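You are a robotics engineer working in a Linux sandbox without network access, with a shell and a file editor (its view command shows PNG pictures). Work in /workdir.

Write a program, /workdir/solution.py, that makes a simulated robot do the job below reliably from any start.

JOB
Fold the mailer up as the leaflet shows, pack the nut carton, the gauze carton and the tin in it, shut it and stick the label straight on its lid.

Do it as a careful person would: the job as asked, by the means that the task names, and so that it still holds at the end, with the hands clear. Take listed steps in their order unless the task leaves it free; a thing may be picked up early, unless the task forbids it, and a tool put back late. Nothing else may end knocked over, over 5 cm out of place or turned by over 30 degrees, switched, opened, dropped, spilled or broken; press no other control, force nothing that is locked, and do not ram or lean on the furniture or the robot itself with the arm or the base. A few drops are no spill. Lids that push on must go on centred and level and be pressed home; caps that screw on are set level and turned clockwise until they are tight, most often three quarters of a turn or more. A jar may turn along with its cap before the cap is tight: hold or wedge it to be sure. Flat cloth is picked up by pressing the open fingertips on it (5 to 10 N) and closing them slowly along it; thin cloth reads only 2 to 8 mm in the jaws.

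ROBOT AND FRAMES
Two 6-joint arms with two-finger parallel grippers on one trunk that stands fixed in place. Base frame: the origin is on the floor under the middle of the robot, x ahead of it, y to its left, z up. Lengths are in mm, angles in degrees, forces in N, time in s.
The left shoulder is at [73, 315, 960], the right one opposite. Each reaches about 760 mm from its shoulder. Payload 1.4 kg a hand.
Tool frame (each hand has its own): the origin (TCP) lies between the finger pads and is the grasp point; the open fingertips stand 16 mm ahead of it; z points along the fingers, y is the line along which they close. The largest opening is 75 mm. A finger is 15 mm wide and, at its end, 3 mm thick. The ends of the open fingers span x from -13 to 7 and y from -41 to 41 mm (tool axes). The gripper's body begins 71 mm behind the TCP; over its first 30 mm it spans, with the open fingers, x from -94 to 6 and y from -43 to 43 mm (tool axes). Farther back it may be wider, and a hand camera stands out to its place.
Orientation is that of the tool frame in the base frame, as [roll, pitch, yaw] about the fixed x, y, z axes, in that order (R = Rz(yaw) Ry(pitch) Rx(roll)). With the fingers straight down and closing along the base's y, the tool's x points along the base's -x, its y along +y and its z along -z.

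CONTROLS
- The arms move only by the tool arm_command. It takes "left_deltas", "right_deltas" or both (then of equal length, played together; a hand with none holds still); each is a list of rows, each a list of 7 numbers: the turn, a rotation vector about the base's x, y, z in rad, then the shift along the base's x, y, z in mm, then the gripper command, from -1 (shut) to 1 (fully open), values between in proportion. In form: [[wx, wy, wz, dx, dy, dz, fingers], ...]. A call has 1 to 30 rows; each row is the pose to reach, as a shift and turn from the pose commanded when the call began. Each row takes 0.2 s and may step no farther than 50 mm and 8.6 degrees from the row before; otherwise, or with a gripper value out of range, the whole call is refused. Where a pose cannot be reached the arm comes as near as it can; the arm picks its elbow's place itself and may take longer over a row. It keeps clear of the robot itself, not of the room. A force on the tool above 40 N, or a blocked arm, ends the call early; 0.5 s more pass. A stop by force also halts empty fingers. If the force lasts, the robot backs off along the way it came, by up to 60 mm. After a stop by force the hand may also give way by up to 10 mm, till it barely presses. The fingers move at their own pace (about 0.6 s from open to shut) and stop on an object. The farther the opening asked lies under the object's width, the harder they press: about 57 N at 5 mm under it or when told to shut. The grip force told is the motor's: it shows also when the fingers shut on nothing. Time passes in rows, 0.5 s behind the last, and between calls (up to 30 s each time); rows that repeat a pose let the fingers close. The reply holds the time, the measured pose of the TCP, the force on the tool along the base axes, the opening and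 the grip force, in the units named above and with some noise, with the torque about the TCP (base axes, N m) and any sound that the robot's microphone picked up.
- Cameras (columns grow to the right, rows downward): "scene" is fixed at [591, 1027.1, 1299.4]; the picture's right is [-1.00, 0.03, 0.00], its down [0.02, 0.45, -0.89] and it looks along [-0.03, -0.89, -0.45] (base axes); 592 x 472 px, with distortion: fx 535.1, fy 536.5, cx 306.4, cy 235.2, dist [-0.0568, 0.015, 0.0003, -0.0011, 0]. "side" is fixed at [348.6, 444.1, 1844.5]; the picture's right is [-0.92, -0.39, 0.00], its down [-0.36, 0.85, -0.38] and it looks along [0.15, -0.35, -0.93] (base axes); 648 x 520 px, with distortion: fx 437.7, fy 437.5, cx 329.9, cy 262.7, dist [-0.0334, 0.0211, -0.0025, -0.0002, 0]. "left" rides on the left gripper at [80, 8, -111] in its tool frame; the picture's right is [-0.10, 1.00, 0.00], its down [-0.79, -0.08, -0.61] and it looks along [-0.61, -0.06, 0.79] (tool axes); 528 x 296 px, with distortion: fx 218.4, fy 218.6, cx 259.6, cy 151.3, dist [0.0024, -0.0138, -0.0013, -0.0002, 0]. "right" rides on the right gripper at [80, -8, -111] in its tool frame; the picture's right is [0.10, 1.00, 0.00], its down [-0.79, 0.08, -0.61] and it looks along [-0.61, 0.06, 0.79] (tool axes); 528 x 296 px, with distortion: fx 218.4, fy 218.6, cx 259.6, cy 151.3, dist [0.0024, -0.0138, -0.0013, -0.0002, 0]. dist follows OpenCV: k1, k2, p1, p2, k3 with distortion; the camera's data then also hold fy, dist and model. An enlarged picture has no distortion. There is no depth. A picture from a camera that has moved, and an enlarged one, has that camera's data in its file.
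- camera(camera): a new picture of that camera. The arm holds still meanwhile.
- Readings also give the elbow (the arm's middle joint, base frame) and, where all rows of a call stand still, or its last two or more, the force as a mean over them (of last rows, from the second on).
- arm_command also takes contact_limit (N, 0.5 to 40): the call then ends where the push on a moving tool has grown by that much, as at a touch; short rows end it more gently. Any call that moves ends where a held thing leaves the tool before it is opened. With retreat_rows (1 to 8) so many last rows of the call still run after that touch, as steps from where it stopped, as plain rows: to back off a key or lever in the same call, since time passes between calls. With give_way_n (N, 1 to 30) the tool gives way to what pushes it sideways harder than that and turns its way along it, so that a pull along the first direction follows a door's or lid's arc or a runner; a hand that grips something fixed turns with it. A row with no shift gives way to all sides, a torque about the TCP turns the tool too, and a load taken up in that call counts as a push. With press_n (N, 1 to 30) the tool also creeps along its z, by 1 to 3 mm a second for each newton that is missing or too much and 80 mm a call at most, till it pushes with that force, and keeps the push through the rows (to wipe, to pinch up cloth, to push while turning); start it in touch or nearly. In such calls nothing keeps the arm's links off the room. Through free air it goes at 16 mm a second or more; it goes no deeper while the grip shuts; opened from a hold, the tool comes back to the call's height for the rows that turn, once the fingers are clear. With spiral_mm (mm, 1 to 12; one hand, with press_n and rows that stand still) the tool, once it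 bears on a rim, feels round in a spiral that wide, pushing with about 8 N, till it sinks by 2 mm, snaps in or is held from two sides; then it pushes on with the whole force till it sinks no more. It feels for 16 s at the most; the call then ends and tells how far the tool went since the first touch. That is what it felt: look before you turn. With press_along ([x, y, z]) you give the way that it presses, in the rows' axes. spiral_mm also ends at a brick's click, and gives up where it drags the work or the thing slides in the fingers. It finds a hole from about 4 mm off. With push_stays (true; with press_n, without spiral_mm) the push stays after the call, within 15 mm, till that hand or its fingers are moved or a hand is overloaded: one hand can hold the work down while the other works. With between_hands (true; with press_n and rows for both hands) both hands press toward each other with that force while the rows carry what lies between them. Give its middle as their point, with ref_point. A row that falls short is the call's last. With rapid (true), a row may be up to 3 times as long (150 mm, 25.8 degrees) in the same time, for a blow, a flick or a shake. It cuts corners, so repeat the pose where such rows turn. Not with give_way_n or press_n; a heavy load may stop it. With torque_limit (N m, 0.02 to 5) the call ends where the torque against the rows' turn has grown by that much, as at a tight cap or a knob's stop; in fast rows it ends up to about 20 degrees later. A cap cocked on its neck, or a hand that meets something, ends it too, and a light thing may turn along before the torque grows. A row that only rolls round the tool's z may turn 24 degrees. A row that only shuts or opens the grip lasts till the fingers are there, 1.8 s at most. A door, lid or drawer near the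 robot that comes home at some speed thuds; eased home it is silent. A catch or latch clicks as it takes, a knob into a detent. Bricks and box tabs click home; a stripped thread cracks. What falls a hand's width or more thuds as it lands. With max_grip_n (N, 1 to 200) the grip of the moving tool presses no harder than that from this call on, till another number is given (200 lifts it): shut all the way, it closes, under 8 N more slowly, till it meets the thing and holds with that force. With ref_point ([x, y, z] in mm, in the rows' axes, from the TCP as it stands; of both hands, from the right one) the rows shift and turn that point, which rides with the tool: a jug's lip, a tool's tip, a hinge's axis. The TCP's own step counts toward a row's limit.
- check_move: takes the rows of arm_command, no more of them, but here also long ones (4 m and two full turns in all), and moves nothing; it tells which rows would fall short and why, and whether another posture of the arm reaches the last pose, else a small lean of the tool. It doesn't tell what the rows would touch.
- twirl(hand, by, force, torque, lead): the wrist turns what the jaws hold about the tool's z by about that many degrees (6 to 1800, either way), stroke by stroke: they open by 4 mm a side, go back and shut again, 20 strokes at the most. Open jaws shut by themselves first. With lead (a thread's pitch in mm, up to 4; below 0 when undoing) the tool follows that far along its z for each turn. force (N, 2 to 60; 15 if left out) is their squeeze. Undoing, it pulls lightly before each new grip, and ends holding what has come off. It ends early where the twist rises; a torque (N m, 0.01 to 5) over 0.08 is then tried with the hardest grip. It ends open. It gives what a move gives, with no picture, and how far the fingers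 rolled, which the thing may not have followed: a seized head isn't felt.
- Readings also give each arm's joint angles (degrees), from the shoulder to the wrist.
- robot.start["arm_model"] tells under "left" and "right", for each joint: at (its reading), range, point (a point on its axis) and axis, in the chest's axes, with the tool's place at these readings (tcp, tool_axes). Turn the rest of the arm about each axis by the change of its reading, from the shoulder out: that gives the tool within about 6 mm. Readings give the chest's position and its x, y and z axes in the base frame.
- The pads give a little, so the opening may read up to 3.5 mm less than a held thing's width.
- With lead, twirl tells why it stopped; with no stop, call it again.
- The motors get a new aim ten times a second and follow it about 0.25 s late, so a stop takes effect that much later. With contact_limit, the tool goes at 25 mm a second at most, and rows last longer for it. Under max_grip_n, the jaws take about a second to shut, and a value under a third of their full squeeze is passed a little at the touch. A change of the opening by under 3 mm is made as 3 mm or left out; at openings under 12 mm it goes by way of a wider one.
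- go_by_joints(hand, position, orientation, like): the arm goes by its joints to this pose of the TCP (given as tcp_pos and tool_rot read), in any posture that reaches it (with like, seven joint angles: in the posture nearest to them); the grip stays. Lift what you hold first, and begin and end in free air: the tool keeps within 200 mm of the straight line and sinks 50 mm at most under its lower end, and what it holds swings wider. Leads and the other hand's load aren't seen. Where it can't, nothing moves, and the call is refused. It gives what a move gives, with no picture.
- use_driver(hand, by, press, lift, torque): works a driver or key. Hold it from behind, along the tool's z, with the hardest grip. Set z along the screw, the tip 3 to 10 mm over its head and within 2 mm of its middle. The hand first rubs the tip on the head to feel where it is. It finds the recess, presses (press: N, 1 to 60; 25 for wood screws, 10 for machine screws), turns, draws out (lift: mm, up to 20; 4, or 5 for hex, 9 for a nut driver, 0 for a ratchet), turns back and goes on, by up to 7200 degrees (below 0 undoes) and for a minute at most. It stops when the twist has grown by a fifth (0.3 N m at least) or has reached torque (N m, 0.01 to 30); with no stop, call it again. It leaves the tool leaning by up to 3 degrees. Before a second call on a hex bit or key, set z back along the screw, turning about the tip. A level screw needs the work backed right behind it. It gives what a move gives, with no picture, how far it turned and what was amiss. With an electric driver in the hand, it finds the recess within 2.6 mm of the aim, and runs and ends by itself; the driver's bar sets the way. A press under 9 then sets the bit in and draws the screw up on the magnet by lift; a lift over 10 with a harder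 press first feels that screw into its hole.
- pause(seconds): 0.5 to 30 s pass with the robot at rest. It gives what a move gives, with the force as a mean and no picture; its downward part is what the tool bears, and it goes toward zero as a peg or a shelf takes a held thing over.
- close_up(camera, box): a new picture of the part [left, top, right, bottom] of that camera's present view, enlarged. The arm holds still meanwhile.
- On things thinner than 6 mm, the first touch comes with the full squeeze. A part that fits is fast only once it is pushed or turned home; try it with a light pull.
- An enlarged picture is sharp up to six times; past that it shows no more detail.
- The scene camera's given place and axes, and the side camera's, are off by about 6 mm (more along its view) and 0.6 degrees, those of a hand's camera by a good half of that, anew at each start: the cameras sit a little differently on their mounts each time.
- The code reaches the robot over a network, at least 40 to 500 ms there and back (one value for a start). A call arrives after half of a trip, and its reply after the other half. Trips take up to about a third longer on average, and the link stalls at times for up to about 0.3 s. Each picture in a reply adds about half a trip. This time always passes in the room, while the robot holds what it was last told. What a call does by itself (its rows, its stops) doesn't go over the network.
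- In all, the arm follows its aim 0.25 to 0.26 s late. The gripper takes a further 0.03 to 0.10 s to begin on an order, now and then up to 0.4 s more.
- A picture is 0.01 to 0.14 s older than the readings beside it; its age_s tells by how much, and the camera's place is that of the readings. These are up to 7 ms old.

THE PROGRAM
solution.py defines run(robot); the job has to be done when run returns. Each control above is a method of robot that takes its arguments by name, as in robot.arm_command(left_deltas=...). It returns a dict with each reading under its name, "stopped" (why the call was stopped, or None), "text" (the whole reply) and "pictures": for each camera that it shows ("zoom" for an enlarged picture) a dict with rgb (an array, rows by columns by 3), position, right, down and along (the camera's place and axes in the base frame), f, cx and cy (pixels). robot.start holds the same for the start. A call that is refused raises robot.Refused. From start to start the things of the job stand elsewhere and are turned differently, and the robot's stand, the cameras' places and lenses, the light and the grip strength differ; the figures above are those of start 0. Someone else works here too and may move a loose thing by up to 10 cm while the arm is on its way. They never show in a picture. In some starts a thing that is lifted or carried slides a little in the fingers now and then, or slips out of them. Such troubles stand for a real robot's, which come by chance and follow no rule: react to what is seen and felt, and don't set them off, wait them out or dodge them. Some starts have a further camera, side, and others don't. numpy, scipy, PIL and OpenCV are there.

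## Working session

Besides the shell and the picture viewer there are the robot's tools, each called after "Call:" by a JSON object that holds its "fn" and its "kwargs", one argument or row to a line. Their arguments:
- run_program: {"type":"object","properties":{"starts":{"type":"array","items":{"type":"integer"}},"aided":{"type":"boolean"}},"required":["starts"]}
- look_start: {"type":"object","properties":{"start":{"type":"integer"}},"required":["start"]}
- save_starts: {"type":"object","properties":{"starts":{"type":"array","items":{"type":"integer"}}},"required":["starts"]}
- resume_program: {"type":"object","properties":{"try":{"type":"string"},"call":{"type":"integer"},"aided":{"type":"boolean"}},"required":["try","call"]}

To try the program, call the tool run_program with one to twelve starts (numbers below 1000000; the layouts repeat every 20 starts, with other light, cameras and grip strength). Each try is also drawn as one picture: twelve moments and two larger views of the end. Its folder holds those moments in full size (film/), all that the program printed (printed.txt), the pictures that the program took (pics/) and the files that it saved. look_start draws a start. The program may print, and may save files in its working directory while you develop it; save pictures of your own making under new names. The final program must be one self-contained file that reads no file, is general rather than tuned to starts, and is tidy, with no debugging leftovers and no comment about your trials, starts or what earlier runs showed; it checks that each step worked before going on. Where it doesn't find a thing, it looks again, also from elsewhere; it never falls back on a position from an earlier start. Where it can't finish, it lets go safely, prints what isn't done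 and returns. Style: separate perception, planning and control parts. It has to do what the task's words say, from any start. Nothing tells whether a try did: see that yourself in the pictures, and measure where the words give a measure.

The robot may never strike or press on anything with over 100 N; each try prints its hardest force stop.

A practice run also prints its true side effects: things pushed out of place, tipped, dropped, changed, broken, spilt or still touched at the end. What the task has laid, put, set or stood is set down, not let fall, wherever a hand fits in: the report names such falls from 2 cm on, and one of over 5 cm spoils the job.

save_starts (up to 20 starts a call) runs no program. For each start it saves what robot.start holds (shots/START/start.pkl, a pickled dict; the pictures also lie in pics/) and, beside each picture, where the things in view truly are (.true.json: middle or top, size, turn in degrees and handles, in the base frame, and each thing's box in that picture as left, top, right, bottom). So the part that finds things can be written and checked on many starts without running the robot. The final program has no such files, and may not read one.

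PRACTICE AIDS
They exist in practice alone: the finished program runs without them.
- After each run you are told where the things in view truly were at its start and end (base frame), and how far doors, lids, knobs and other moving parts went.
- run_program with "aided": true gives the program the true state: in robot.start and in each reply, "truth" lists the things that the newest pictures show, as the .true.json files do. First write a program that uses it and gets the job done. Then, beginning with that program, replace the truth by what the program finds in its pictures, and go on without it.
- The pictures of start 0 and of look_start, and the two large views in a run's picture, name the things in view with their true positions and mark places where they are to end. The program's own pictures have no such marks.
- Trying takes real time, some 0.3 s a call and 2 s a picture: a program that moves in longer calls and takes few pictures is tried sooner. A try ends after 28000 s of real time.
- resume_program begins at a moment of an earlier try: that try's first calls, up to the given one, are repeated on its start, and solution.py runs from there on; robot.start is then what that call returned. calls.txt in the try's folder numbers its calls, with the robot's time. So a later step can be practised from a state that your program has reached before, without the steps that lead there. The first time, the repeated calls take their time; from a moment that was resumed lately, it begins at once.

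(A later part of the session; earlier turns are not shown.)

Call:
{"fn": "run_program", "kwargs": {
  "starts": [3],
  "aided": true
}}

```text
start 3: the program ran to its end; ended at 2 s after 19 calls; force stops 0; side effects: none; picture: runs/003_start3/film.png
truly, at the start (base frame, mm): mailer middle [461.0, -60.0, 741.0], turned 45.0 degrees; nut carton middle [427.0, 252.0, 758.0], turned -97.0 degrees; mailer inside top [458.0, -57.0, 743.0], turned 45.0 degrees; gauze carton middle [501.0, 243.0, 758.0], turned -97.0 degrees; tin middle [578.0, 233.0, 758.0], turned -97.0 degrees; label middle [356.0, -349.0, 815.0], turned -82.0 degrees; mailer left wall top middle [345.0, -175.0, 741.0], turned to 0.0 degrees (shut 90.0, open 0.0); mailer left back ear middle [321.0, -74.0, 741.0], turned to 0.0 degrees (shut 90.0, open 0.0); mailer left inner wall middle [318.0, -201.0, 741.0], turned to 0.0 degrees (shut 90.0, open 0.0); mailer left outer wall middle [373.0, -147.0, 741.0], turned to -0.0 degrees (shut 90.0, open 0.0); mailer right lid wing middle [409.0, 139.0, 741.0], turned to 0.0 degrees (shut 90.0, open 0.0); mailer tuck flap middle [276.0, 126.0, 741.0], turned to -0.0 degrees (shut 90.0, open 0.0); mailer left lid wing middle [263.0, -7.0, 741.0], turned to 0.0 degrees (shut 90.0, open 0.0); mailer lid middle [336.0, 66.0, 741.0], turned to -0.0 degrees (shut 90.0, open 0.0); mailer left front ear middle [446.0, -199.0, 741.0], turned to -0.0 degrees (shut 90.0, open 0.0); order parts board middle [501.0, 243.0, 745.0], turned -97.0 degrees
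truly, at the end (base frame, mm): mailer middle [461.0, -60.0, 741.0], turned 45.0 degrees; nut carton middle [427.0, 252.0, 758.0], turned -97.0 degrees; mailer inside top [458.0, -57.0, 743.0], turned 45.0 degrees; gauze carton middle [501.0, 243.0, 758.0], turned -97.0 degrees; tin middle [578.0, 233.0, 758.0], turned -97.0 degrees; label middle [356.0, -349.0, 815.0], turned -82.0 degrees; mailer left wall top middle [345.0, -175.0, 741.0], turned to 0.0 degrees (shut 90.0, open 0.0); mailer left back ear middle [321.0, -74.0, 741.0], turned to 0.0 degrees (shut 90.0, open 0.0); mailer left inner wall middle [318.0, -201.0, 741.0], turned to 0.0 degrees (shut 90.0, open 0.0); mailer left outer wall middle [373.0, -147.0, 741.0], turned to -0.0 degrees (shut 90.0, open 0.0); mailer right lid wing middle [409.0, 139.0, 741.0], turned to 0.0 degrees (shut 90.0, open 0.0); mailer tuck flap middle [276.0, 126.0, 741.0], turned to -0.0 degrees (shut 90.0, open 0.0); mailer left lid wing middle [263.0, -7.0, 741.0], turned to 0.0 degrees (shut 90.0, open 0.0); mailer lid middle [336.0, 66.0, 741.0], turned to -0.0 degrees (shut 90.0, open 0.0); mailer left front ear middle [446.0, -199.0, 741.0], turned to -0.0 degrees (shut 90.0, open 0.0); order parts board middle [501.0, 243.0, 745.0], turned -97.0 degrees
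truly, parts that move: mailer left wall top turns from 90 (shut) to 0 (open) degrees: 0 at the start, 0 to 0 on the way, 0 at the end; mailer left back ear turns from 90 (shut) to 0 (open) degrees: 0 at the start, 0 to 0 on the way, 0 at the end; mailer left inner wall turns from 90 (shut) to 0 (open) degrees: 0 at the start, 0 to 0 on the way, 0 at the end; mailer left outer wall turns from 90 (shut) to 0 (open) degrees: -0 at the start, -0 to -0 on the way, -0 at the end; mailer right lid wing turns from 90 (shut) to 0 (open) degrees: 0 at the start, 0 to 0 on the way, 0 at the end; mailer tuck flap turns from 90 (shut) to 0 (open) degrees: -0 at the start, -0 to -0 on the way, -0 at the end; mailer left lid wing turns from 90 (shut) to 0 (open) degrees: 0 at the start, 0 to 0 on the way, 0 at the end; mailer lid turns from 90 (shut) to 0 (open) degrees: -0 at the start, -0 to -0 on the way, -0 at the end
```

```bash
cd /workdir && ls runs/003_start3; cat > /tmp/leaf.py <<'EOF'
import pickle,numpy as np,cv2
P=pickle.load(open('runs/003_start3/leaf.pkl','rb'))
f,cx,cy=608.3,324,260
st=pickle.load(open('shots/3/start.pkl','rb'))['pictures']['side']
print({k:v for k,v in st.items() if k!='rgb'})
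K=np.array([[st['f'],0,st['cx']],[0,st['fy'],st['cy']],[0,0,1]])
c=np.array([[-1,175],[192,2],[277,118],[132,300]],float)
n=cv2.undistortPoints(c[:,None],K,np.array(st['dist'],float))[:,0]
W,H=2000,1300
Hm=cv2.getPerspectiveTransform(np.float32([[0,0],[W,0],[W,H],[0,H]]),np.float32(n))
out=np.zeros((H,W,3),np.uint8)
for p in P:
    Kz=np.array([[p['f'],0,p['cx']],[0,p['f'],p['cy']],[0,0,1]])
    w=cv2.warpPerspective(p['rgb'],Kz@Hm,(W,H),flags=cv2.WARP_INVERSE_MAP|cv2.INTER_CUBIC)
    m=cv2.warpPerspective(np.ones(p['rgb'].shape[:2],np.uint8),Kz@Hm,(W,H),flags=cv2.WARP_INVERSE_MAP)
    m=cv2.erode(m,np.ones((9,9)))>0
    out[m]=w[m]
cv2.imwrite('/tmp/a.png',out[200:,:,::-1])
EOF
python3 /tmp/leaf.py
```

```text
calls.txt
film
film.png
leaf.pkl
pics
printed.txt
solution.py
{'position': array([ 267.9,  268.9, 1763.5]), 'right': array([-0.7809, -0.6247,  0.    ]), 'down': array([-0.5799,  0.7249, -0.3719]), 'along': array([ 0.2323, -0.2904, -0.9283]), 'f': 608.3, 'cx': 329.9, 'cy': 262.7, 'fy': 608.0, 'dist': array([-0.0334,  0.0211, -0.0025, -0.0002,  0.    ]), 'model': 'radial', 'age_s': 0.082}
```

View /tmp/a.png

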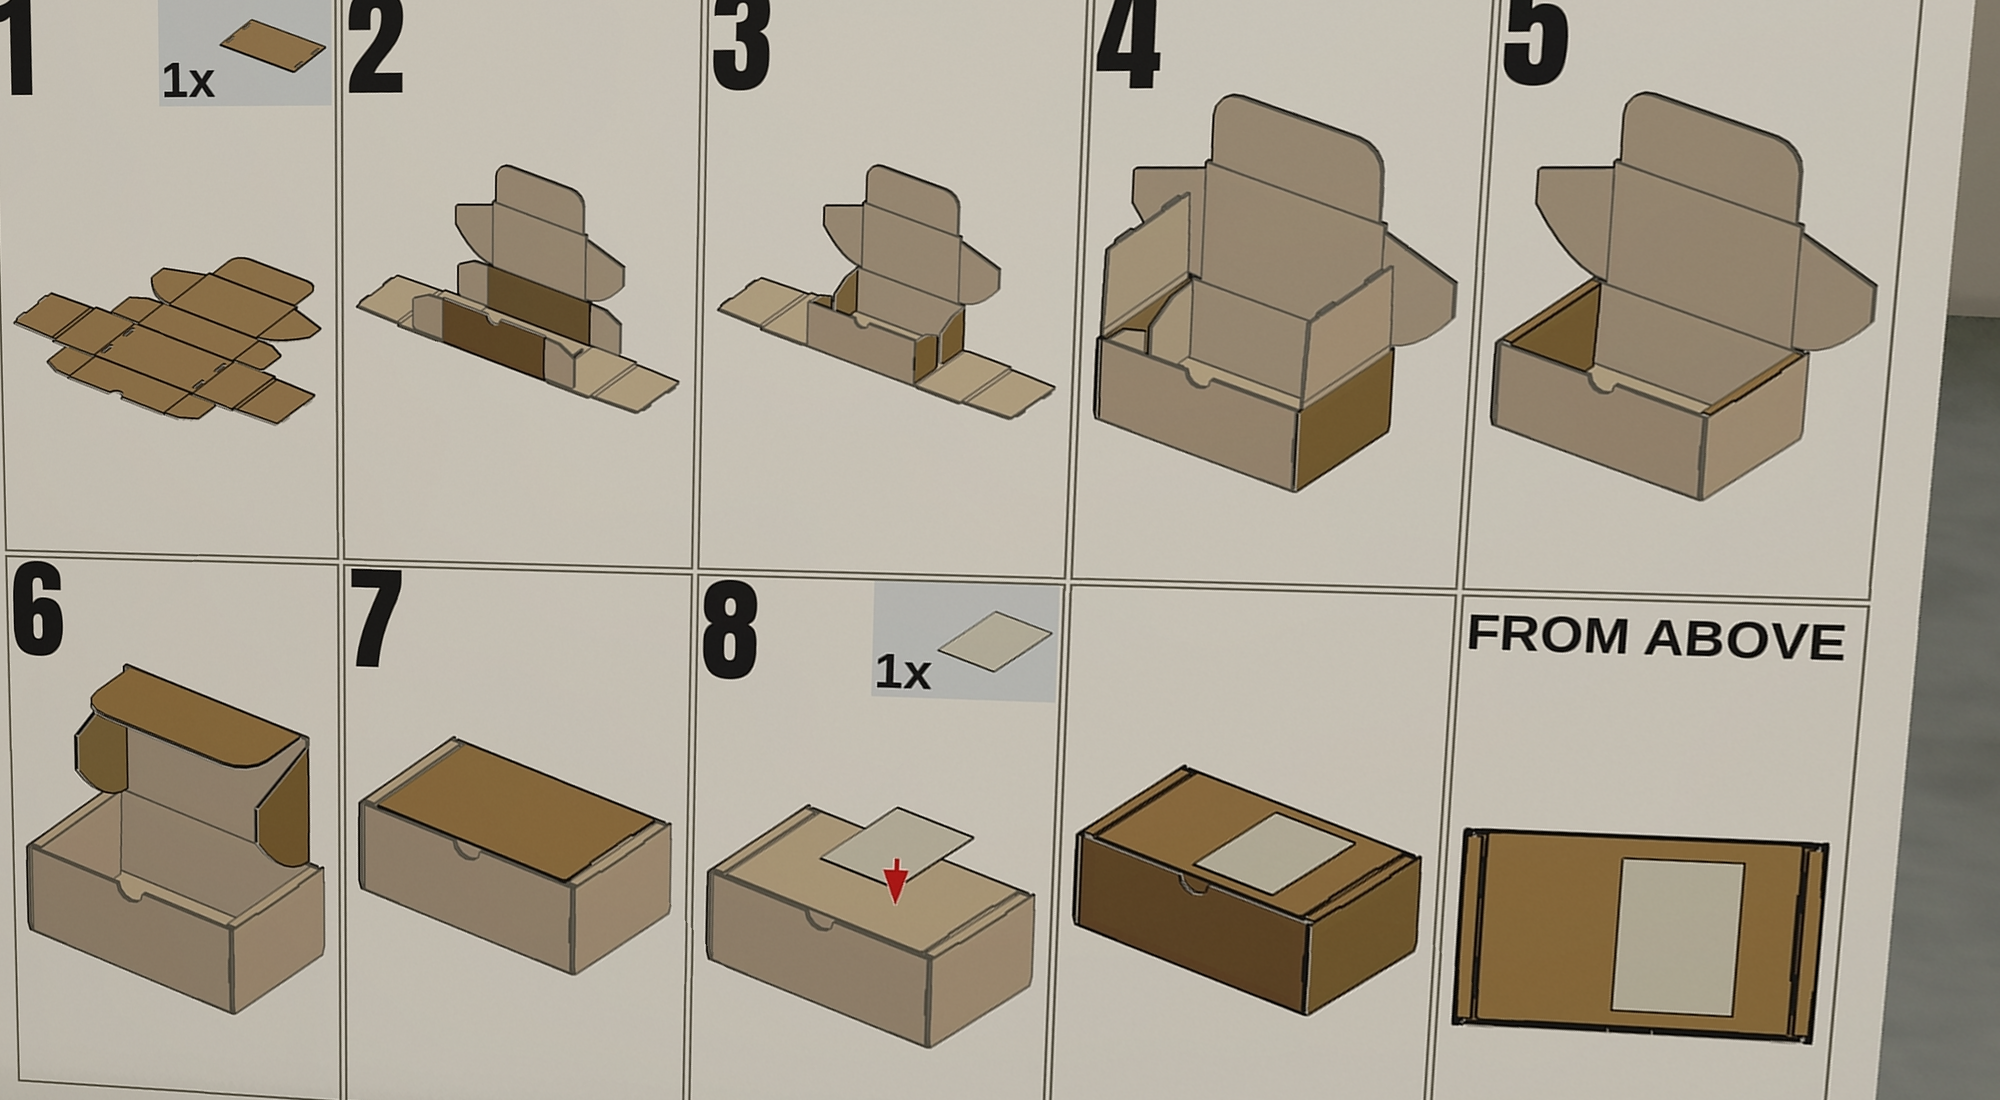

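```bash
cd /workdir && cp /tmp/a.png leaflet.png
cat > solution.py <<'EOF'
import numpy as np, pickle, time
def run(robot):
    out=[]
    print(robot.start['truth'])
    for x in range(215,440,80):
        for y in range(135,320,66):
            out.append(robot.close_up(camera='side',box=[x,y,x+108,y+87])['pictures']['zoom'])
    pickle.dump(out,open('blank.pkl','wb'))
    t=time.time()
    r=robot.arm_command(left_deltas=[[0,0,0,20*i,-10*i,0,1] for i in range(1,11)])
    print(time.time()-t, r.keys(), r['pictures'].keys()); print(r['text']); print([t['name'] for t in r['truth']])
    r=robot.arm_command(left_deltas=[[0,0,0,0,0,0,-1] for i in range(1,6)])
    print(r['text'])
    r=robot.check_move(left_deltas=[[0,0,0,500,0,0,-1]])
    print(r)
    r=robot.camera(camera='left')
    print(r['text'], r.keys())
    r=robot.pause(seconds=1)
    print(r['text'], r.keys())
EOF
```

```text
(no output)
```

Call:
{"fn": "run_program", "kwargs": {
  "starts": [13],
  "aided": true
}}

```text
start 13: the program ran to its end; ended at 10 s after 14 calls; force stops 0; side effects: none; picture: runs/004_start13/film.png
truly, at the start (base frame, mm): mailer middle [458.0, 24.0, 741.0], turned -61.0 degrees; nut carton middle [506.0, 436.0, 758.0], turned 112.0 degrees; mailer inside top [462.0, 26.0, 743.0], turned -61.0 degrees; gauze carton middle [436.0, 408.0, 758.0], turned 112.0 degrees; tin middle [364.0, 379.0, 758.0], turned 112.0 degrees; label middle [426.0, -348.0, 815.0], turned -91.0 degrees; label feeder middle [466.0, -349.0, 777.0], turned -91.0 degrees; order parts board middle [436.0, 408.0, 745.0], turned 112.0 degrees; mailer right front ear middle [433.0, -114.0, 741.0], turned to -0.0 degrees (shut 90.0, open 0.0); mailer right inner wall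 middle [555.0, -152.0, 741.0], turned to 0.0 degrees (shut 90.0, open 0.0); mailer right wall top middle [536.0, -119.0, 741.0], turned to 0.0 degrees (shut 90.0, open 0.0); mailer right outer wall middle [518.0, -85.0, 741.0], turned to -0.0 degrees (shut 90.0, open 0.0); mailer front wall middle [380.0, -19.0, 741.0], turned to 0.0 degrees (shut 90.0, open 0.0)
truly, at the end (base frame, mm): mailer middle [458.0, 24.0, 741.0], turned -61.0 degrees; nut carton middle [506.0, 436.0, 758.0], turned 112.0 degrees; mailer inside top [462.0, 26.0, 743.0], turned -61.0 degrees; gauze carton middle [436.0, 408.0, 758.0], turned 112.0 degrees; tin middle [364.0, 379.0, 758.0], turned 112.0 degrees; label middle [426.0, -348.0, 815.0], turned -91.0 degrees; order parts board middle [436.0, 408.0, 745.0], turned 112.0 degrees; label feeder middle [466.0, -349.0, 777.0], turned -91.0 degrees; mailer left inner wall middle [361.0, 200.0, 741.0], turned to 0.0 degrees (shut 90.0, open 0.0); mailer right front ear middle [433.0, -114.0, 741.0], turned to -0.0 degrees (shut 90.0, open 0.0); mailer left lid wing middle [564.0, 200.0, 741.0], turned to 0.0 degrees (shut 90.0, open 0.0); mailer left wall top middle [380.0, 167.0, 741.0], turned to 0.0 degrees (shut 90.0, open 0.0); mailer left back ear middle [483.0, 162.0, 741.0], turned to 0.0 degrees (shut 90.0, open 0.0); mailer right inner wall middle [555.0, -152.0, 741.0], turned to 0.0 degrees (shut 90.0, open 0.0); mailer right wall top middle [536.0, -119.0, 741.0], turned to 0.0 degrees (shut 90.0, open 0.0); mailer left outer wall middle [399.0, 133.0, 741.0], turned to -0.0 degrees (shut 90.0, open 0.0)
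truly, parts that move: mailer right front ear turns from 90 (shut) to 0 (open) degrees: -0 at the start, -0 to -0 on the way, -0 at the end; mailer right inner wall turns from 90 (shut) to 0 (open) degrees: 0 at the start, 0 to 0 on the way, 0 at the end; mailer right wall top turns from 90 (shut) to 0 (open) degrees: 0 at the start, 0 to 0 on the way, 0 at the end; mailer right outer wall turns from 90 (shut) to 0 (open) degrees: -0 at the start, -0 to -0 on the way, -0 at the end; mailer front wall turns from 90 (shut) to 0 (open) degrees: 0 at the start, 0 to 0 on the way, 0 at the end; mailer left inner wall turns from 90 (shut) to 0 (open) degrees: 0 at the start, 0 to 0 on the way, 0 at the end; mailer left lid wing turns from 90 (shut) to 0 (open) degrees: 0 at the start, 0 to 0 on the way, 0 at the end; mailer left wall top turns from 90 (shut) to 0 (open) degrees: 0 at the start, 0 to 0 on the way, 0 at the end
open': [90.0, 0.0]}, {'name': 'mailer left lid wing', 'centre': [564.0, 200.0, 741.0], 'handles': [[559.0, 229.0, 741.0]], 'moves': 'turns', 'axis': [0.88, 0.48, 0.0], 'pivot': [575.0, 176.0, 741.0], 'now': 0.0, 'shut_open': [90.0, 0.0]}, {'name': 'mailer left wall top', 'centre': [380.0, 167.0, 741.0], 'moves': 'turns', 'axis': [0.88, 0.48, 0.0], 'pivot': [382.0, 164.0, 741.0], 'now': 0.0, 'shut_open': [90.0, 0.0]}, {'name': 'mailer left back ear', 'centre': [483.0, 162.0, 741.0], 'handles': [[471.0, 176.0, 741.0]], 'moves': 'turns', 'axis': [0.88, 0.48, 0.0], 'pivot': [496.0, 142.0, 741.0], 'now': 0.0, 'shut_open': [90.0, 0.0]}, {'name': 'mailer right inner wall', 'centre': [555.0, -152.0, 741.0], 'handles': [[568.0, -176.0, 741.0]], 'moves': 'turns', 'axis': [-0.88, -0.48, 0.0], 'pivot': [538.0, -121.0, 741.0], 'now': 0.0, 'shut_open': [90.0, 0.0]}, {'name':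 'mailer right wall top', 'centre': [536.0, -119.0, 741.0], 'moves': 'turns', 'axis': [-0.88, -0.48, 0.0], 'pivot': [535.0, -116.0, 741.0], 'now': 0.0, 'shut_open': [90.0, 0.0]}, {'name': 'mailer left outer wall', 'centre': [399.0, 133.0, 741.0], 'moves': 'turns', 'axis': [0.88, 0.48, 0.0], 'pivot': [416.0, 102.0, 741.0], 'now': -0.0, 'shut_open': [90.0, 0.0]}], 'pictures': {}}
taken dict_keys(['stopped', 'text', 'taken', 'truth', 'pictures'])
time_s: 9.5
left_tcp_pos: [431.3, 498.1, 957.8]
left_tool_rot: [179.3, 0.9, -179.8]
left_ft_force: [0.8, -0.2, 1.9]
left_mean force: [0.46, 0.52, 0.95]
left_torque: [-0.02, -0.02, -0.03]
left_finger_gap: 0.0
left_finger_force: 38.1
left_joint angles: [-25.4, 45.7, 0.0, 45.6, 87.6, 90.2, -25.2]
left_elbow: [248.9, 390.1, 1143.9]
right_tcp_pos: [299.9, -395.9, 954.2]
right_tool_rot: [-180.0, -1.0, 179.6]
right_ft_force: [0.5, -0.3, -0.4]
right_mean force: [0.03, -0.21, -0.15]
right_torque: [0.0, 0.02, 0.02]
right_finger_gap: 75.0
right_finger_force: 0.1
right_joint angles: [-18.5, 7.2, 0.0, 103.0, 70.8, 90.3, -18.1]
right_elbow: [110.0, -316.9, 1221.9]
chest position: [-0.1, 0.0, 960.0]
chest axes: [[1.0, 0.0, 0.0], [0.0, 1.0, 0.0], [0.0, 0.0, 1.0]] dict_keys(['stopped', 'text', 'time_s', 'left_tcp_pos', 'left_tool_rot', 'left_ft_force', 'left_mean force', 'left_torque', 'left_finger_gap', 'left_finger_force', 'left_joint angles', 'left_elbow', 'right_tcp_pos', 'right_tool_rot', 'right_ft_force', 'right_mean force', 'right_torque', 'right_finger_gap', 'right_finger_force', 'right_joint angles', 'right_elbow', 'chest position', 'chest axes', 'truth', 'pictures'])
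```

```bash
cd /workdir && cut -c1-400 runs/004_start13/printed.txt | grep -v '^right_\|chest' | head -50; cat runs/004_start13/calls.txt | tail -7; ls runs/004_start13/pics | tr '\n' ' '
cat > /tmp/blank.py <<'EOF'
import pickle,numpy as np,cv2
P=pickle.load(open('runs/004_start13/blank.pkl','rb'))
a=np.radians(-61.2);c=np.array([458,24,743.])
ex=np.array([np.cos(a),np.sin(a),0]);ey=np.array([-np.sin(a),np.cos(a),0])
S=4;W,H=540*S,480*S
out=np.zeros((H,W,3),np.uint8)
for p in P:
    Kz=np.array([[p['f'],0,p['cx']],[0,p['f'],p['cy']],[0,0,1]])
    R=np.array([p['right'],p['down'],p['along']])
    Hm=Kz@R@np.column_stack([ex/S,-ey/S,c-270*ex+320*ey-p['position']])
    w=cv2.warpPerspective(p['rgb'],Hm,(W,H),flags=cv2.WARP_INVERSE_MAP|cv2.INTER_CUBIC)
    m=cv2.warpPerspective(np.ones(p['rgb'].shape[:2],np.uint8),Hm,(W,H),flags=cv2.WARP_INVERSE_MAP)
    m=cv2.erode(m,np.ones((9,9)))>0
    out[m]=w[m]
cv2.imwrite('/tmp/a.png',out[:,:,::-1])
EOF
python3 /tmp/blank.py
python3 - <<'EOF'
import json,glob,numpy as np,collections
D=collections.defaultdict(list)
for s in range(20):
    T={}
    for f in glob.glob(f'/workdir/shots/{s}/pics/*.true.json'):
        for t in json.load(open(f))['things']: T[t['name']]=t
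    a=np.radians(T['mailer']['yaw']);c=np.array(T['mailer']['centre'])
    R=np.array([[np.cos(a),np.sin(a),0],[-np.sin(a),np.cos(a),0],[0,0,1]])
    for n,t in T.items():
        if 'pivot' in t:
            sg=np.array([-1,1,1]) if 'left' in n else 1
            n=n.replace('left','right')
            D[n].append(np.r_[sg*(R@(t['centre']-c)),sg*(R@(t['pivot']-c)),sg*(R@(t.get('handles',[c])[0]-c))])
np.set_printoptions(suppress=True,precision=1,linewidth=200)
for n,v in D.items(): print(n,len(v),np.mean(v,0))
EOF
```

```text
[{'name': 'mailer', 'centre': [458.0, 24.0, 741.0], 'size': [176.0, 108.0, 3.0], 'yaw': -61.0, 'tilt': 0, 'foot_top_z': [740.0, 743.0]}, {'name': 'nut carton', 'centre': [506.0, 436.0, 758.0], 'size': [72.0, 42.0, 17.0], 'yaw': 112.0, 'tilt': 0, 'foot_top_z': [750.0, 767.0]}, {'name': 'mailer inside', 'top': [462.0, 26.0, 743.0], 'size': [132.0, 81.0], 'yaw': -61.0}, {'name': 'gauze carton', 'cent
1.7870969772338867 dict_keys(['stopped', 'text', 'time_s', 'left_tcp_pos', 'left_tool_rot', 'left_ft_force', 'left_torque', 'left_finger_gap', 'left_finger_force', 'left_joint angles', 'left_elbow', 'left hand out of reach, approached as far as the arm can', 'right_tcp_pos', 'right_tool_rot', 'right_ft_force', 'right_torque', 'right_finger_gap', 'right_finger_force', 'right_joint angles', 'right_e
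time_s: 5.3
left_tcp_pos: [432.0, 498.8, 957.5]
left_tool_rot: [179.2, 1.1, -180.0]
left_ft_force: [-6.3, -3.2, -3.1]
left_torque: [-0.02, -0.09, -0.03]
left_finger_gap: 75.0
left_finger_force: 0.0
left_joint angles: [-25.4, 45.7, 0.0, 45.6, 87.3, 90.2, -25.5]
left_elbow: [248.9, 390.1, 1143.9]
left hand out of reach, approached as far as the arm can: row 10 (row 10: joint 4 at its end (1 is at the shoulder); short by 19.0 mm and 0.0 degrees)
left joints allow a turn about the tool's z of: [90.0, -10.0]
['mailer', 'nut carton', 'mailer inside', 'gauze carton', 'tin', 'label', 'order parts board', 'label feeder', 'mailer left inner wall', 'mailer right front ear', 'mailer left lid wing', 'mailer left wall top', 'mailer left back ear', 'mailer right inner wall', 'mailer right wall top', 'mailer left outer wall']
time_s: 7.4
left_tcp_pos: [431.3, 498.1, 957.8]
left_tool_rot: [179.3, 0.9, -179.8]
left_ft_force: [1.2, 0.5, 1.5]
left_mean force: [-0.59, -0.07, 0.24]
left_torque: [-0.02, 0.0, -0.06]
left_finger_gap: 0.0
left_finger_force: 38.2
left_joint angles: [-25.4, 45.7, 0.0, 45.6, 87.6, 90.2, -25.2]
left_elbow: [248.9, 390.1, 1143.9]
left joints allow a turn about the tool's z of: [90.0, -10.0]
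{'stopped': None, 'text': 'left hand would fall short: row 1 (row 1: joint 4 at its end (1 is at the shoulder); short by 497.0 mm and 0.0 degrees; no clear posture reaches the last pose from here)', 'left hand would fall short': 'row 1 (row 1: joint 4 at its end (1 is at the shoulder); short by 497.0 mm and 0.0 degrees; no clear posture reaches the last pose from here)', 'truth': [{'name': 'mailer
taken dict_keys(['stopped', 'text', 'taken', 'truth', 'pictures'])
time_s: 9.5
left_tcp_pos: [431.3, 498.1, 957.8]
left_tool_rot: [179.3, 0.9, -179.8]
left_ft_force: [0.8, -0.2, 1.9]
left_mean force: [0.46, 0.52, 0.95]
left_torque: [-0.02, -0.02, -0.03]
left_finger_gap: 0.0
left_finger_force: 38.1
left_joint angles: [-25.4, 45.7, 0.0, 45.6, 87.6, 90.2, -25.2]
left_elbow: [248.9, 390.1, 1143.9]
8 2.2 s close_up
9 2.5 s close_up
10 5.3 s arm_command
11 7.4 s arm_command
12 7.6 s check_move
13 7.8 s camera
14 9.5 s pause
000_left.json 000_left.png 000_right.json 000_right.png 000_scene.json 000_scene.png 000_side.json 000_side.png 001_zoom.json 001_zoom.png 002_zoom.json 002_zoom.png 003_zoom.json 003_zoom.png 004_zoom.json 004_zoom.png 005_zoom.json 005_zoom.png 006_zoom.json 006_zoom.png 007_zoom.json 007_zoom.png 008_zoom.json 008_zoom.png 009_zoom.json 009_zoom.png 014_left.json 014_left.png mailer right inner wall 22 [201.1  -0.2   0.  166.1  -0.3   0.  228.4  -0.3   0. ]
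mailer right wall top 25 [162.9  -0.1   0.  159.2  -0.1   0.    0.    0.    0. ]
mailer right back ear 16 [109.   87.8   0.   85.   90.1   0.  127.   84.2   0. ]
mailer right outer wall 24 [124.    0.    0.   88.3  -0.    0.    0.    0.    0. ]
mailer right lid wing 9 [103.4 177.2   0.   76.9 176.1   0.  130.9 186.8   0. ]
mailer right front ear 28 [108.9 -88.2   0.   84.9 -90.4   0.  126.9 -84.3   0. ]
mailer back wall 8 [ 0.1 89.6  0.  -0.  54.1  0.   0.   0.   0. ]
mailer lid 3 [ -0.3 177.8   0.   -0.2 125.4   0.    0.    0.    0. ]
mailer front wall 15 [ -0.1 -89.4   0.   -0.2 -54.1   0.    0.    0.    0. ]
mailer tuck flap 1 [  0.7 262.3   0.    0.7 229.8   0.    0.7 286.4   0. ]
```

View /tmp/a.png

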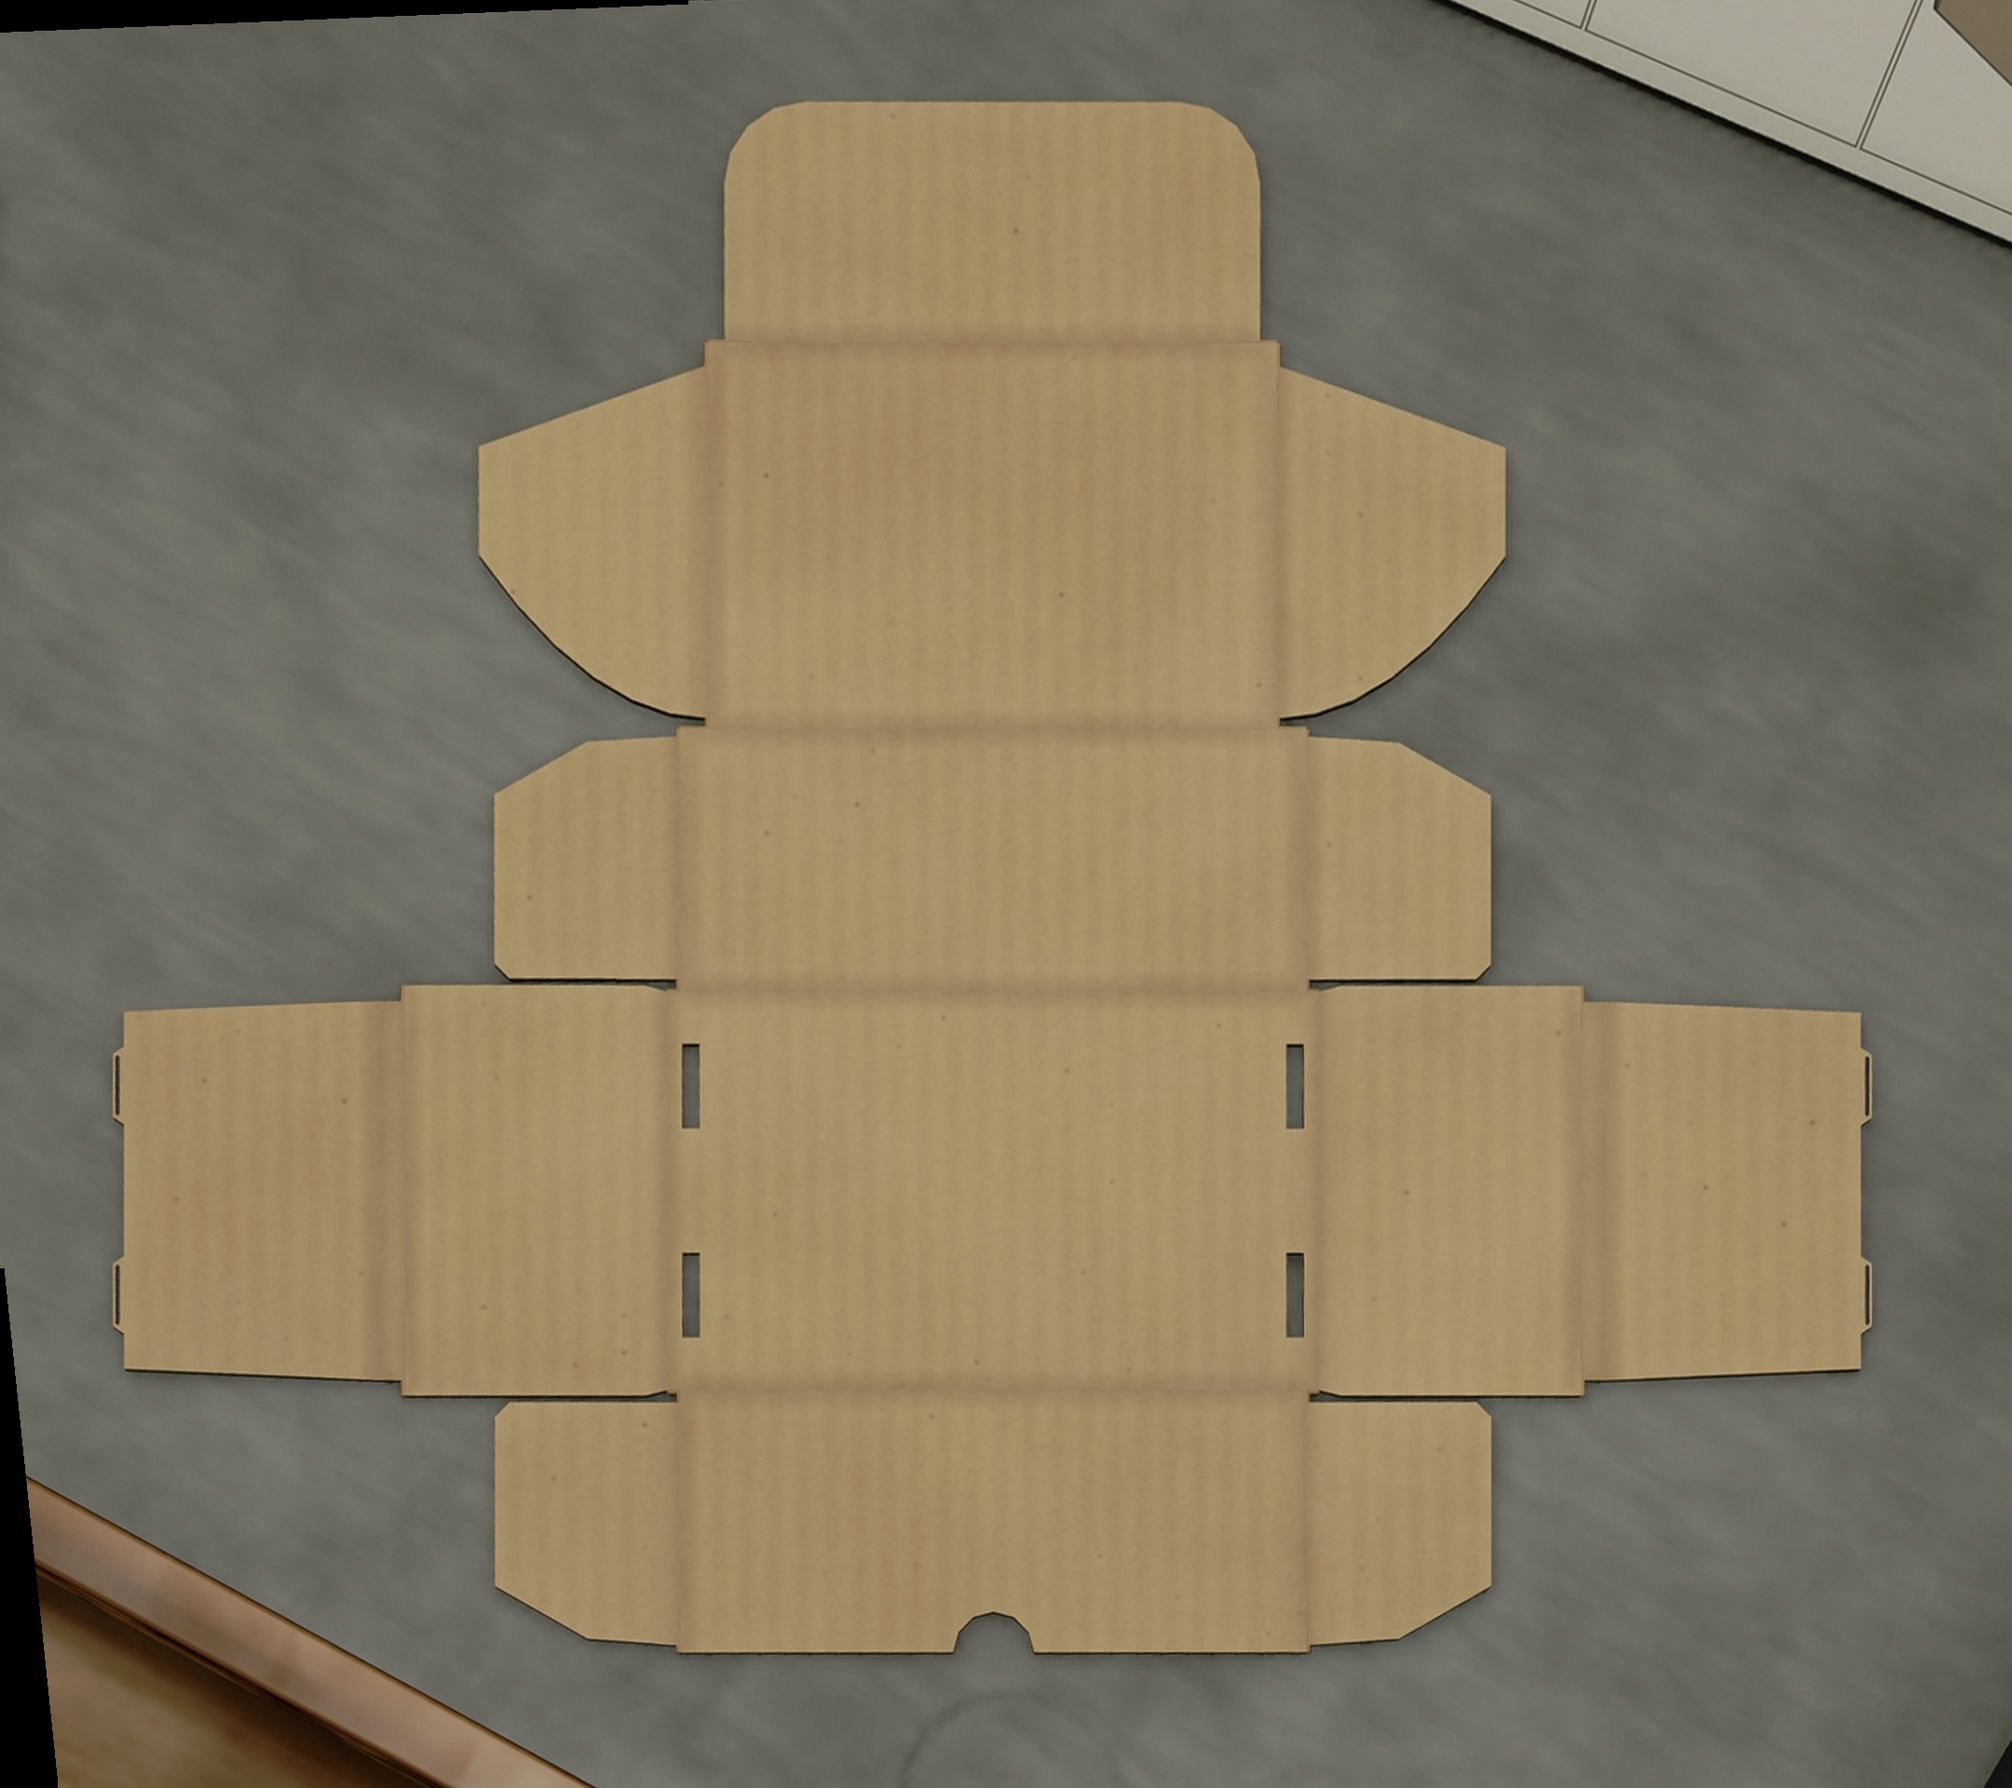

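```bash
cd /workdir && cp /tmp/a.png blank_rect.png && mkdir -p src
python3 - <<'EOF'
import pickle,numpy as np
from scipy.spatial.transform import Rotation as Ro
np.set_printoptions(suppress=True,precision=2,linewidth=200)
for s in (0,1,5):
  st=pickle.load(open(f'/workdir/shots/{s}/start.pkl','rb'))
  for h in ('left','right'):
    m=st['arm_model'][h]
    q=np.array([0,0,0,90,0,90,0.])
    R=np.eye(3);t=np.zeros(3)
    out=[]
    for i in range(7):
        a=np.array(m['axis'][i]);p=np.array(m['point'][i])
        if i!=2: out.append(np.r_[R@p+t,R@a])
        Ri=Ro.from_rotvec(a*np.radians(q[i]-m['at'][i])).as_matrix()
        t=R@(p-Ri@p)+t;R=R@Ri
    if s==0: print(np.array(out))
    print(h,R@m['tcp']+t,(R@np.array(m['tool_axes']).T).ravel())
EOF
```

```text
[[ 60.   300.   -40.9    0.     0.    -1.  ]
 [ 79.96 299.96   0.     0.     1.     0.  ]
 [ 79.99 299.99 264.     0.     1.     0.  ]
 [325.03 299.95 324.04   0.     1.     0.  ]
 [399.04 299.98 363.49   0.    -0.     1.  ]
 [434.33 300.03 324.01  -1.     0.     0.  ]]
left [565.34 299.95 280.03] [-0.  0.  1. -0.  1. -0. -1. -0. -0.]
[[  60.   -300.    -40.9     0.      0.      1.  ]
 [  80.01 -299.99   -0.      0.      1.      0.  ]
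 [  80.01 -299.95  264.03    0.      1.      0.  ]
 [ 325.03 -300.    324.01    0.      1.      0.  ]
 [ 399.05 -300.04  363.46   -0.      0.     -1.  ]
 [ 434.33 -299.96  323.97    1.      0.     -0.  ]]
right [ 565.36 -300.02  280.01] [-0.  0.  1.  0.  1.  0. -1.  0. -0.]
left [565.31 300.05 280.02] [-0. -0.  1.  0.  1.  0. -1.  0. -0.]
right [ 565.19 -299.94  279.97] [ 0. -0.  1. -0.  1.  0. -1. -0.  0.]
left [565.23 300.02 280.02] [ 0. -0.  1.  0.  1. -0. -1. -0.  0.]
right [ 565.32 -299.88  279.98] [ 0. -0.  1.  0.  1.  0. -1.  0. -0.]
```

```bash
cd /workdir && cat > src/geo.py <<'EOF'
import numpy as np
import cv2
from scipy.spatial.transform import Rotation

TABLE = 740.0
UP = np.array([0.0, 0.0, 1.0])


def vec(*v):
    return np.array(v, float)


def unit(v):
    v = np.asarray(v, float)
    return v / np.linalg.norm(v)


def rot(axis, degrees):
    return cv2.Rodrigues(unit(axis) * np.radians(degrees))[0]


def rot_of(rotvec):
    return cv2.Rodrigues(np.asarray(rotvec, float))[0]


def rotvec_of(R):
    return Rotation.from_matrix(R).as_rotvec()


def frame(R=None, p=None):
    T = np.eye(4)
    if R is not None:
        T[:3, :3] = R
    if p is not None:
        T[:3, 3] = p
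    return T


def inverse(T):
    return frame(T[:3, :3].T, -T[:3, :3].T @ T[:3, 3])


def apply(T, points):
    return np.asarray(points, float) @ T[:3, :3].T + T[:3, 3]


def flat_frame(x, y, yaw, z=TABLE):
    return frame(rot(UP, yaw), (x, y, z))


def yaw_of(T):
    return np.degrees(np.arctan2(T[1, 0], T[0, 0]))


def wrap(a, period=360.0):
    return (a + period / 2) % period - period / 2


def blend(A, B, s):
    return frame(rot_of(s * rotvec_of(B[:3, :3] @ A[:3, :3].T)) @ A[:3, :3], (1 - s) * A[:3, 3] + s * B[:3, 3])


def apart(A, B):
    """Distance (mm) and angle (degrees) between two poses."""
    return (np.linalg.norm(A[:3, 3] - B[:3, 3]),
            np.degrees(np.linalg.norm(rotvec_of(B[:3, :3] @ A[:3, :3].T))))


def aim(z, x):
    """Tool orientation with the fingers along z and the camera's side towards x."""
    z = unit(z)
    y = unit(np.cross(z, x))
    return np.column_stack([np.cross(y, z), y, z])


BASE = {'left': vec(60, 300, 960), 'right': vec(60, -300, 960)}
SIDE = {'left': 1.0, 'right': -1.0}
LIMITS = np.array([[-148, 173], [-88, 118], [2, 175], [-88, 88], [2, 178], [-118, 118]], float)
UPPER, FORE, FORE_BEND, WRIST = 264.0, np.hypot(245, 60), np.arctan2(60, 245), 74.0
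WRIST_IN_TOOL = vec(-44, 0, -166.3)


def joints_for(hand, T):
    """Joint angles (degrees) that put the tool at T, or None out of reach."""
    w = apply(T, WRIST_IN_TOOL) - BASE[hand]
    swing = np.arctan2(w[1], w[0])
    c, s = np.cos(swing), np.sin(swing)
    R = np.array([[c, s, 0], [-s, c, 0], [0, 0, 1]]) @ T[:3, :3]
    pitch = np.arctan2(-R[2, 2], R[0, 2])
    yaw = np.arcsin(np.clip(R[1, 2], -1, 1))
    roll = np.arctan2(R[1, 0], R[1, 1])
    r = np.hypot(w[0], w[1]) - 20 - WRIST * np.cos(pitch)
    z = w[2] + WRIST * np.sin(pitch)
    bend = (r * r + z * z - UPPER ** 2 - FORE ** 2) / (2 * UPPER * FORE)
    if abs(bend) > 1:
        return None
    bend = np.arccos(bend)
    q2 = np.arctan2(r, z) - np.arctan2(FORE * np.sin(bend), UPPER + FORE * np.cos(bend))
    q3 = bend + FORE_BEND
    q4 = pitch - q2 - (q3 - np.pi / 2)
    k = SIDE[hand]
    return np.degrees([-k * swing, q2, q3, q4, np.pi / 2 + k * yaw, -k * roll])


def link_frames(hand, q):
    """Frames after each of the six joints, then the tool's."""
    k = SIDE[hand]
    steps = [(BASE[hand], UP, -k * q[0]), ((20, 0, 0), (0, 1, 0), q[1]), ((0, 0, UPPER), (0, 1, 0), q[2] - 90),
             ((245, 0, 60), (0, 1, 0), q[3]), ((WRIST, 0, 0), UP, k * (q[4] - 90)), ((0, 0, 0), (1, 0, 0), -k * q[5])]
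    T, out = np.eye(4), []
    for p, axis, angle in steps:
        T = T @ frame(rot(axis, angle), p)
        out.append(T)
    return out + [T @ frame(rot((0, 1, 0), 90), (166.3, 0, -44))]


def reach_margin(hand, T):
    """How many degrees the tightest joint has left at this tool pose."""
    q = joints_for(hand, T)
    if q is None:
        return -90.0
    return min((q - LIMITS[:, 0]).min(), (LIMITS[:, 1] - q).min(), q[2] - 25)
EOF
cat > /tmp/t.py <<'EOF'
import sys;sys.path.insert(0,'src')
from geo import *
import pickle
np.set_printoptions(suppress=True,precision=1,linewidth=200)
for s in (0,5,13):
  st=pickle.load(open(f'/workdir/shots/{s}/start.pkl','rb'))
  for h in ('left','right'):
    T=frame(Rotation.from_euler('xyz',st[h+'_tool_rot'],degrees=True).as_matrix(),st[h+'_tcp_pos'])
    q=joints_for(h,T);print(q,st[h+'_joint angles'],apart(link_frames(h,q)[-1],T))
q=np.array([30,50,70,20,50,80.]);print(joints_for('left',link_frames('left',q)[-1]),joints_for('right',link_frames('right',q)[-1]))
for z in (760,830,900):
  for name,zz in (('down',(0,0,-1)),('fwd30',(.5,0,-.87)),('in45',(0,-.7,-.7)),('out30',(0,.5,-.87)),('back20',(-.34,0,-.94))):
    row=[]
    for y in range(-300,401,100):
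        xs=[x for x in range(150,900,10) if reach_margin('left',frame(aim(zz,BASE['left']*[1,1,0]-vec(x,y,0)),(x,y,z)))>3]
        row.append(f'{y}:{xs[0]}-{xs[-1]}' if xs else f'{y}:none')
    print(z,name,' '.join(row))
EOF
python3 /tmp/t.py
cat src/geo.py > solution.py; cat >> solution.py <<'EOF'
import pickle
def pose(r,h): return frame(Rotation.from_euler('xyz',r[h+'_tool_rot'],degrees=True).as_matrix(),r[h+'_tcp_pos'])
def run(robot):
    cmd=pose(robot.start,'left');out=[]
    cam=robot.start['pictures']['scene']
    def go(T,g):
        nonlocal cmd
        d,a=apart(cmd,T);n=int(max(d/25,a/7,4))+1
        rows=[]
        for i in range(1,n+1):
            P=blend(cmd,T,i/n);rows.append(list(rotvec_of(P[:3,:3]@cmd[:3,:3].T))+list(P[:3,3]-cmd[:3,3])+[g])
        r=robot.arm_command(left_deltas=rows+[rows[-1]]*2);cmd=T
        print(apart(pose(r,'left'),T),pose(r,'left')[:3,3]-T[:3,3],r['left_joint angles'],joints_for('left',T),r['left_ft_force'],r['stopped'])
        return r
    for yaw,g in ((0,1),(0,-1),(-45,-1),(-90,-1),(-90,1),(45,1),(70,0)):
        T=frame(rot(UP,yaw)@aim((0,0,-1),(-1,0,0)),(330,200,880))
        r=go(T,g)
        rec={'T':pose(r,'left'),'gap':r['left_finger_gap']}
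        for nm,pt,w in (('wide',(-20,0,-90),130),('tip',(-25,0,-30),55)):
            c=np.array([cam['right'],cam['down'],cam['along']])@(apply(T,pt)-cam['position'])
            u,v=cam['f']*c[:2]/c[2]+[cam['cx'],cam['cy']]
            rec[nm]=robot.close_up(camera='scene',box=[int(u-w),int(max(0,v-.8*w)),int(u+w),int(v+.8*w)])['pictures']['zoom']
        rec['hand']=robot.camera(camera='left')['pictures']['left']
        out.append(rec)
    pickle.dump(out,open('grip.pkl','wb'))
EOF
```

```text
[-50.6  22.   84.1  73.3  90.5 -50.1] [-50.6, 22.0, 0.0, 84.1, 73.4, 90.5, -50.1] (np.float64(1.1718571004216928e-13), np.float64(1.1908901892901532e-14))
[44.3 17.1 90.5 72.2 90.7 43.6] [44.3, 17.1, 0.0, 90.5, 72.2, 90.7, 43.7] (np.float64(3.4172599772577567e-13), np.float64(1.253443212027759e-14))
[-49.8  22.1  83.9  73.5  90.3 -49. ] [-49.8, 22.1, 0.0, 83.9, 73.5, 90.4, -49.0] (np.float64(1.1368683772161603e-13), np.float64(5.996379295494275e-15))
[44.6 17.3 90.2 72.4 90.3 43.8] [44.6, 17.3, 0.0, 90.2, 72.3, 90.3, 43.8] (np.float64(1.2888077909577372e-13), np.float64(1.4534810221694382e-14))
[-51.2  21.6  84.1  73.7  90.5 -50.5] [-51.1, 21.6, 0.0, 84.0, 73.8, 90.5, -50.5] (np.float64(8.526512829121202e-14), np.float64(1.8173167274487794e-14))
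[-18.5   7.2 103.   70.8  90.3 -18.1] [-18.5, 7.2, 0.0, 103.0, 70.8, 90.3, -18.1] (np.float64(2.3437142008433856e-13), np.float64(1.218286105086295e-14))
[30. 50. 70. 20. 50. 80.] [30. 50. 70. 20. 50. 80.]
760 down -300:none -200:none -100:150-330 0:150-440 100:150-500 200:150-530 300:150-540 400:150-530
760 fwd30 -300:none -200:none -100:150-460 0:150-570 100:150-630 200:150-660 300:260-670 400:150-660
760 in45 -300:150-310 -200:150-430 -100:150-500 0:150-540 100:160-550 200:150-540 300:150-510 400:150-450
760 out30 -300:none -200:none -100:none 0:150-280 100:150-420 200:150-490 300:150-530 400:150-540
760 back20 -300:none -200:none -100:150-250 0:150-360 100:150-420 200:150-450 300:150-460 400:150-450
830 down -300:none -200:none -100:150-310 0:150-420 100:150-490 200:150-520 300:150-530 400:150-520
830 fwd30 -300:none -200:none -100:150-450 0:150-550 100:150-620 200:150-650 300:150-660 400:150-650
830 in45 -300:150-300 -200:150-430 -100:150-490 0:150-530 100:150-540 200:150-540 300:150-500 400:150-420
830 out30 -300:none -200:none -100:none 0:150-190 100:150-390 200:150-480 300:150-520 400:150-540
830 back20 -300:none -200:none -100:150-230 0:150-330 100:150-390 200:150-420 300:150-430 400:150-420
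900 down -300:none -200:none -100:150-260 0:150-390 100:150-460 200:150-490 300:150-500 400:150-490
900 fwd30 -300:none -200:none -100:150-410 0:150-530 100:150-590 200:150-630 300:150-640 400:150-630
900 in45 -300:150-270 -200:150-410 -100:150-480 0:150-520 100:150-530 200:150-520 300:150-460 400:150-320
900 out30 -300:none -200:none -100:none 0:none 100:150-280 200:150-420 300:150-490 400:150-520
900 back20 -300:none -200:none -100:150-160 0:150-270 100:150-330 200:150-360 300:150-370 400:150-360
```

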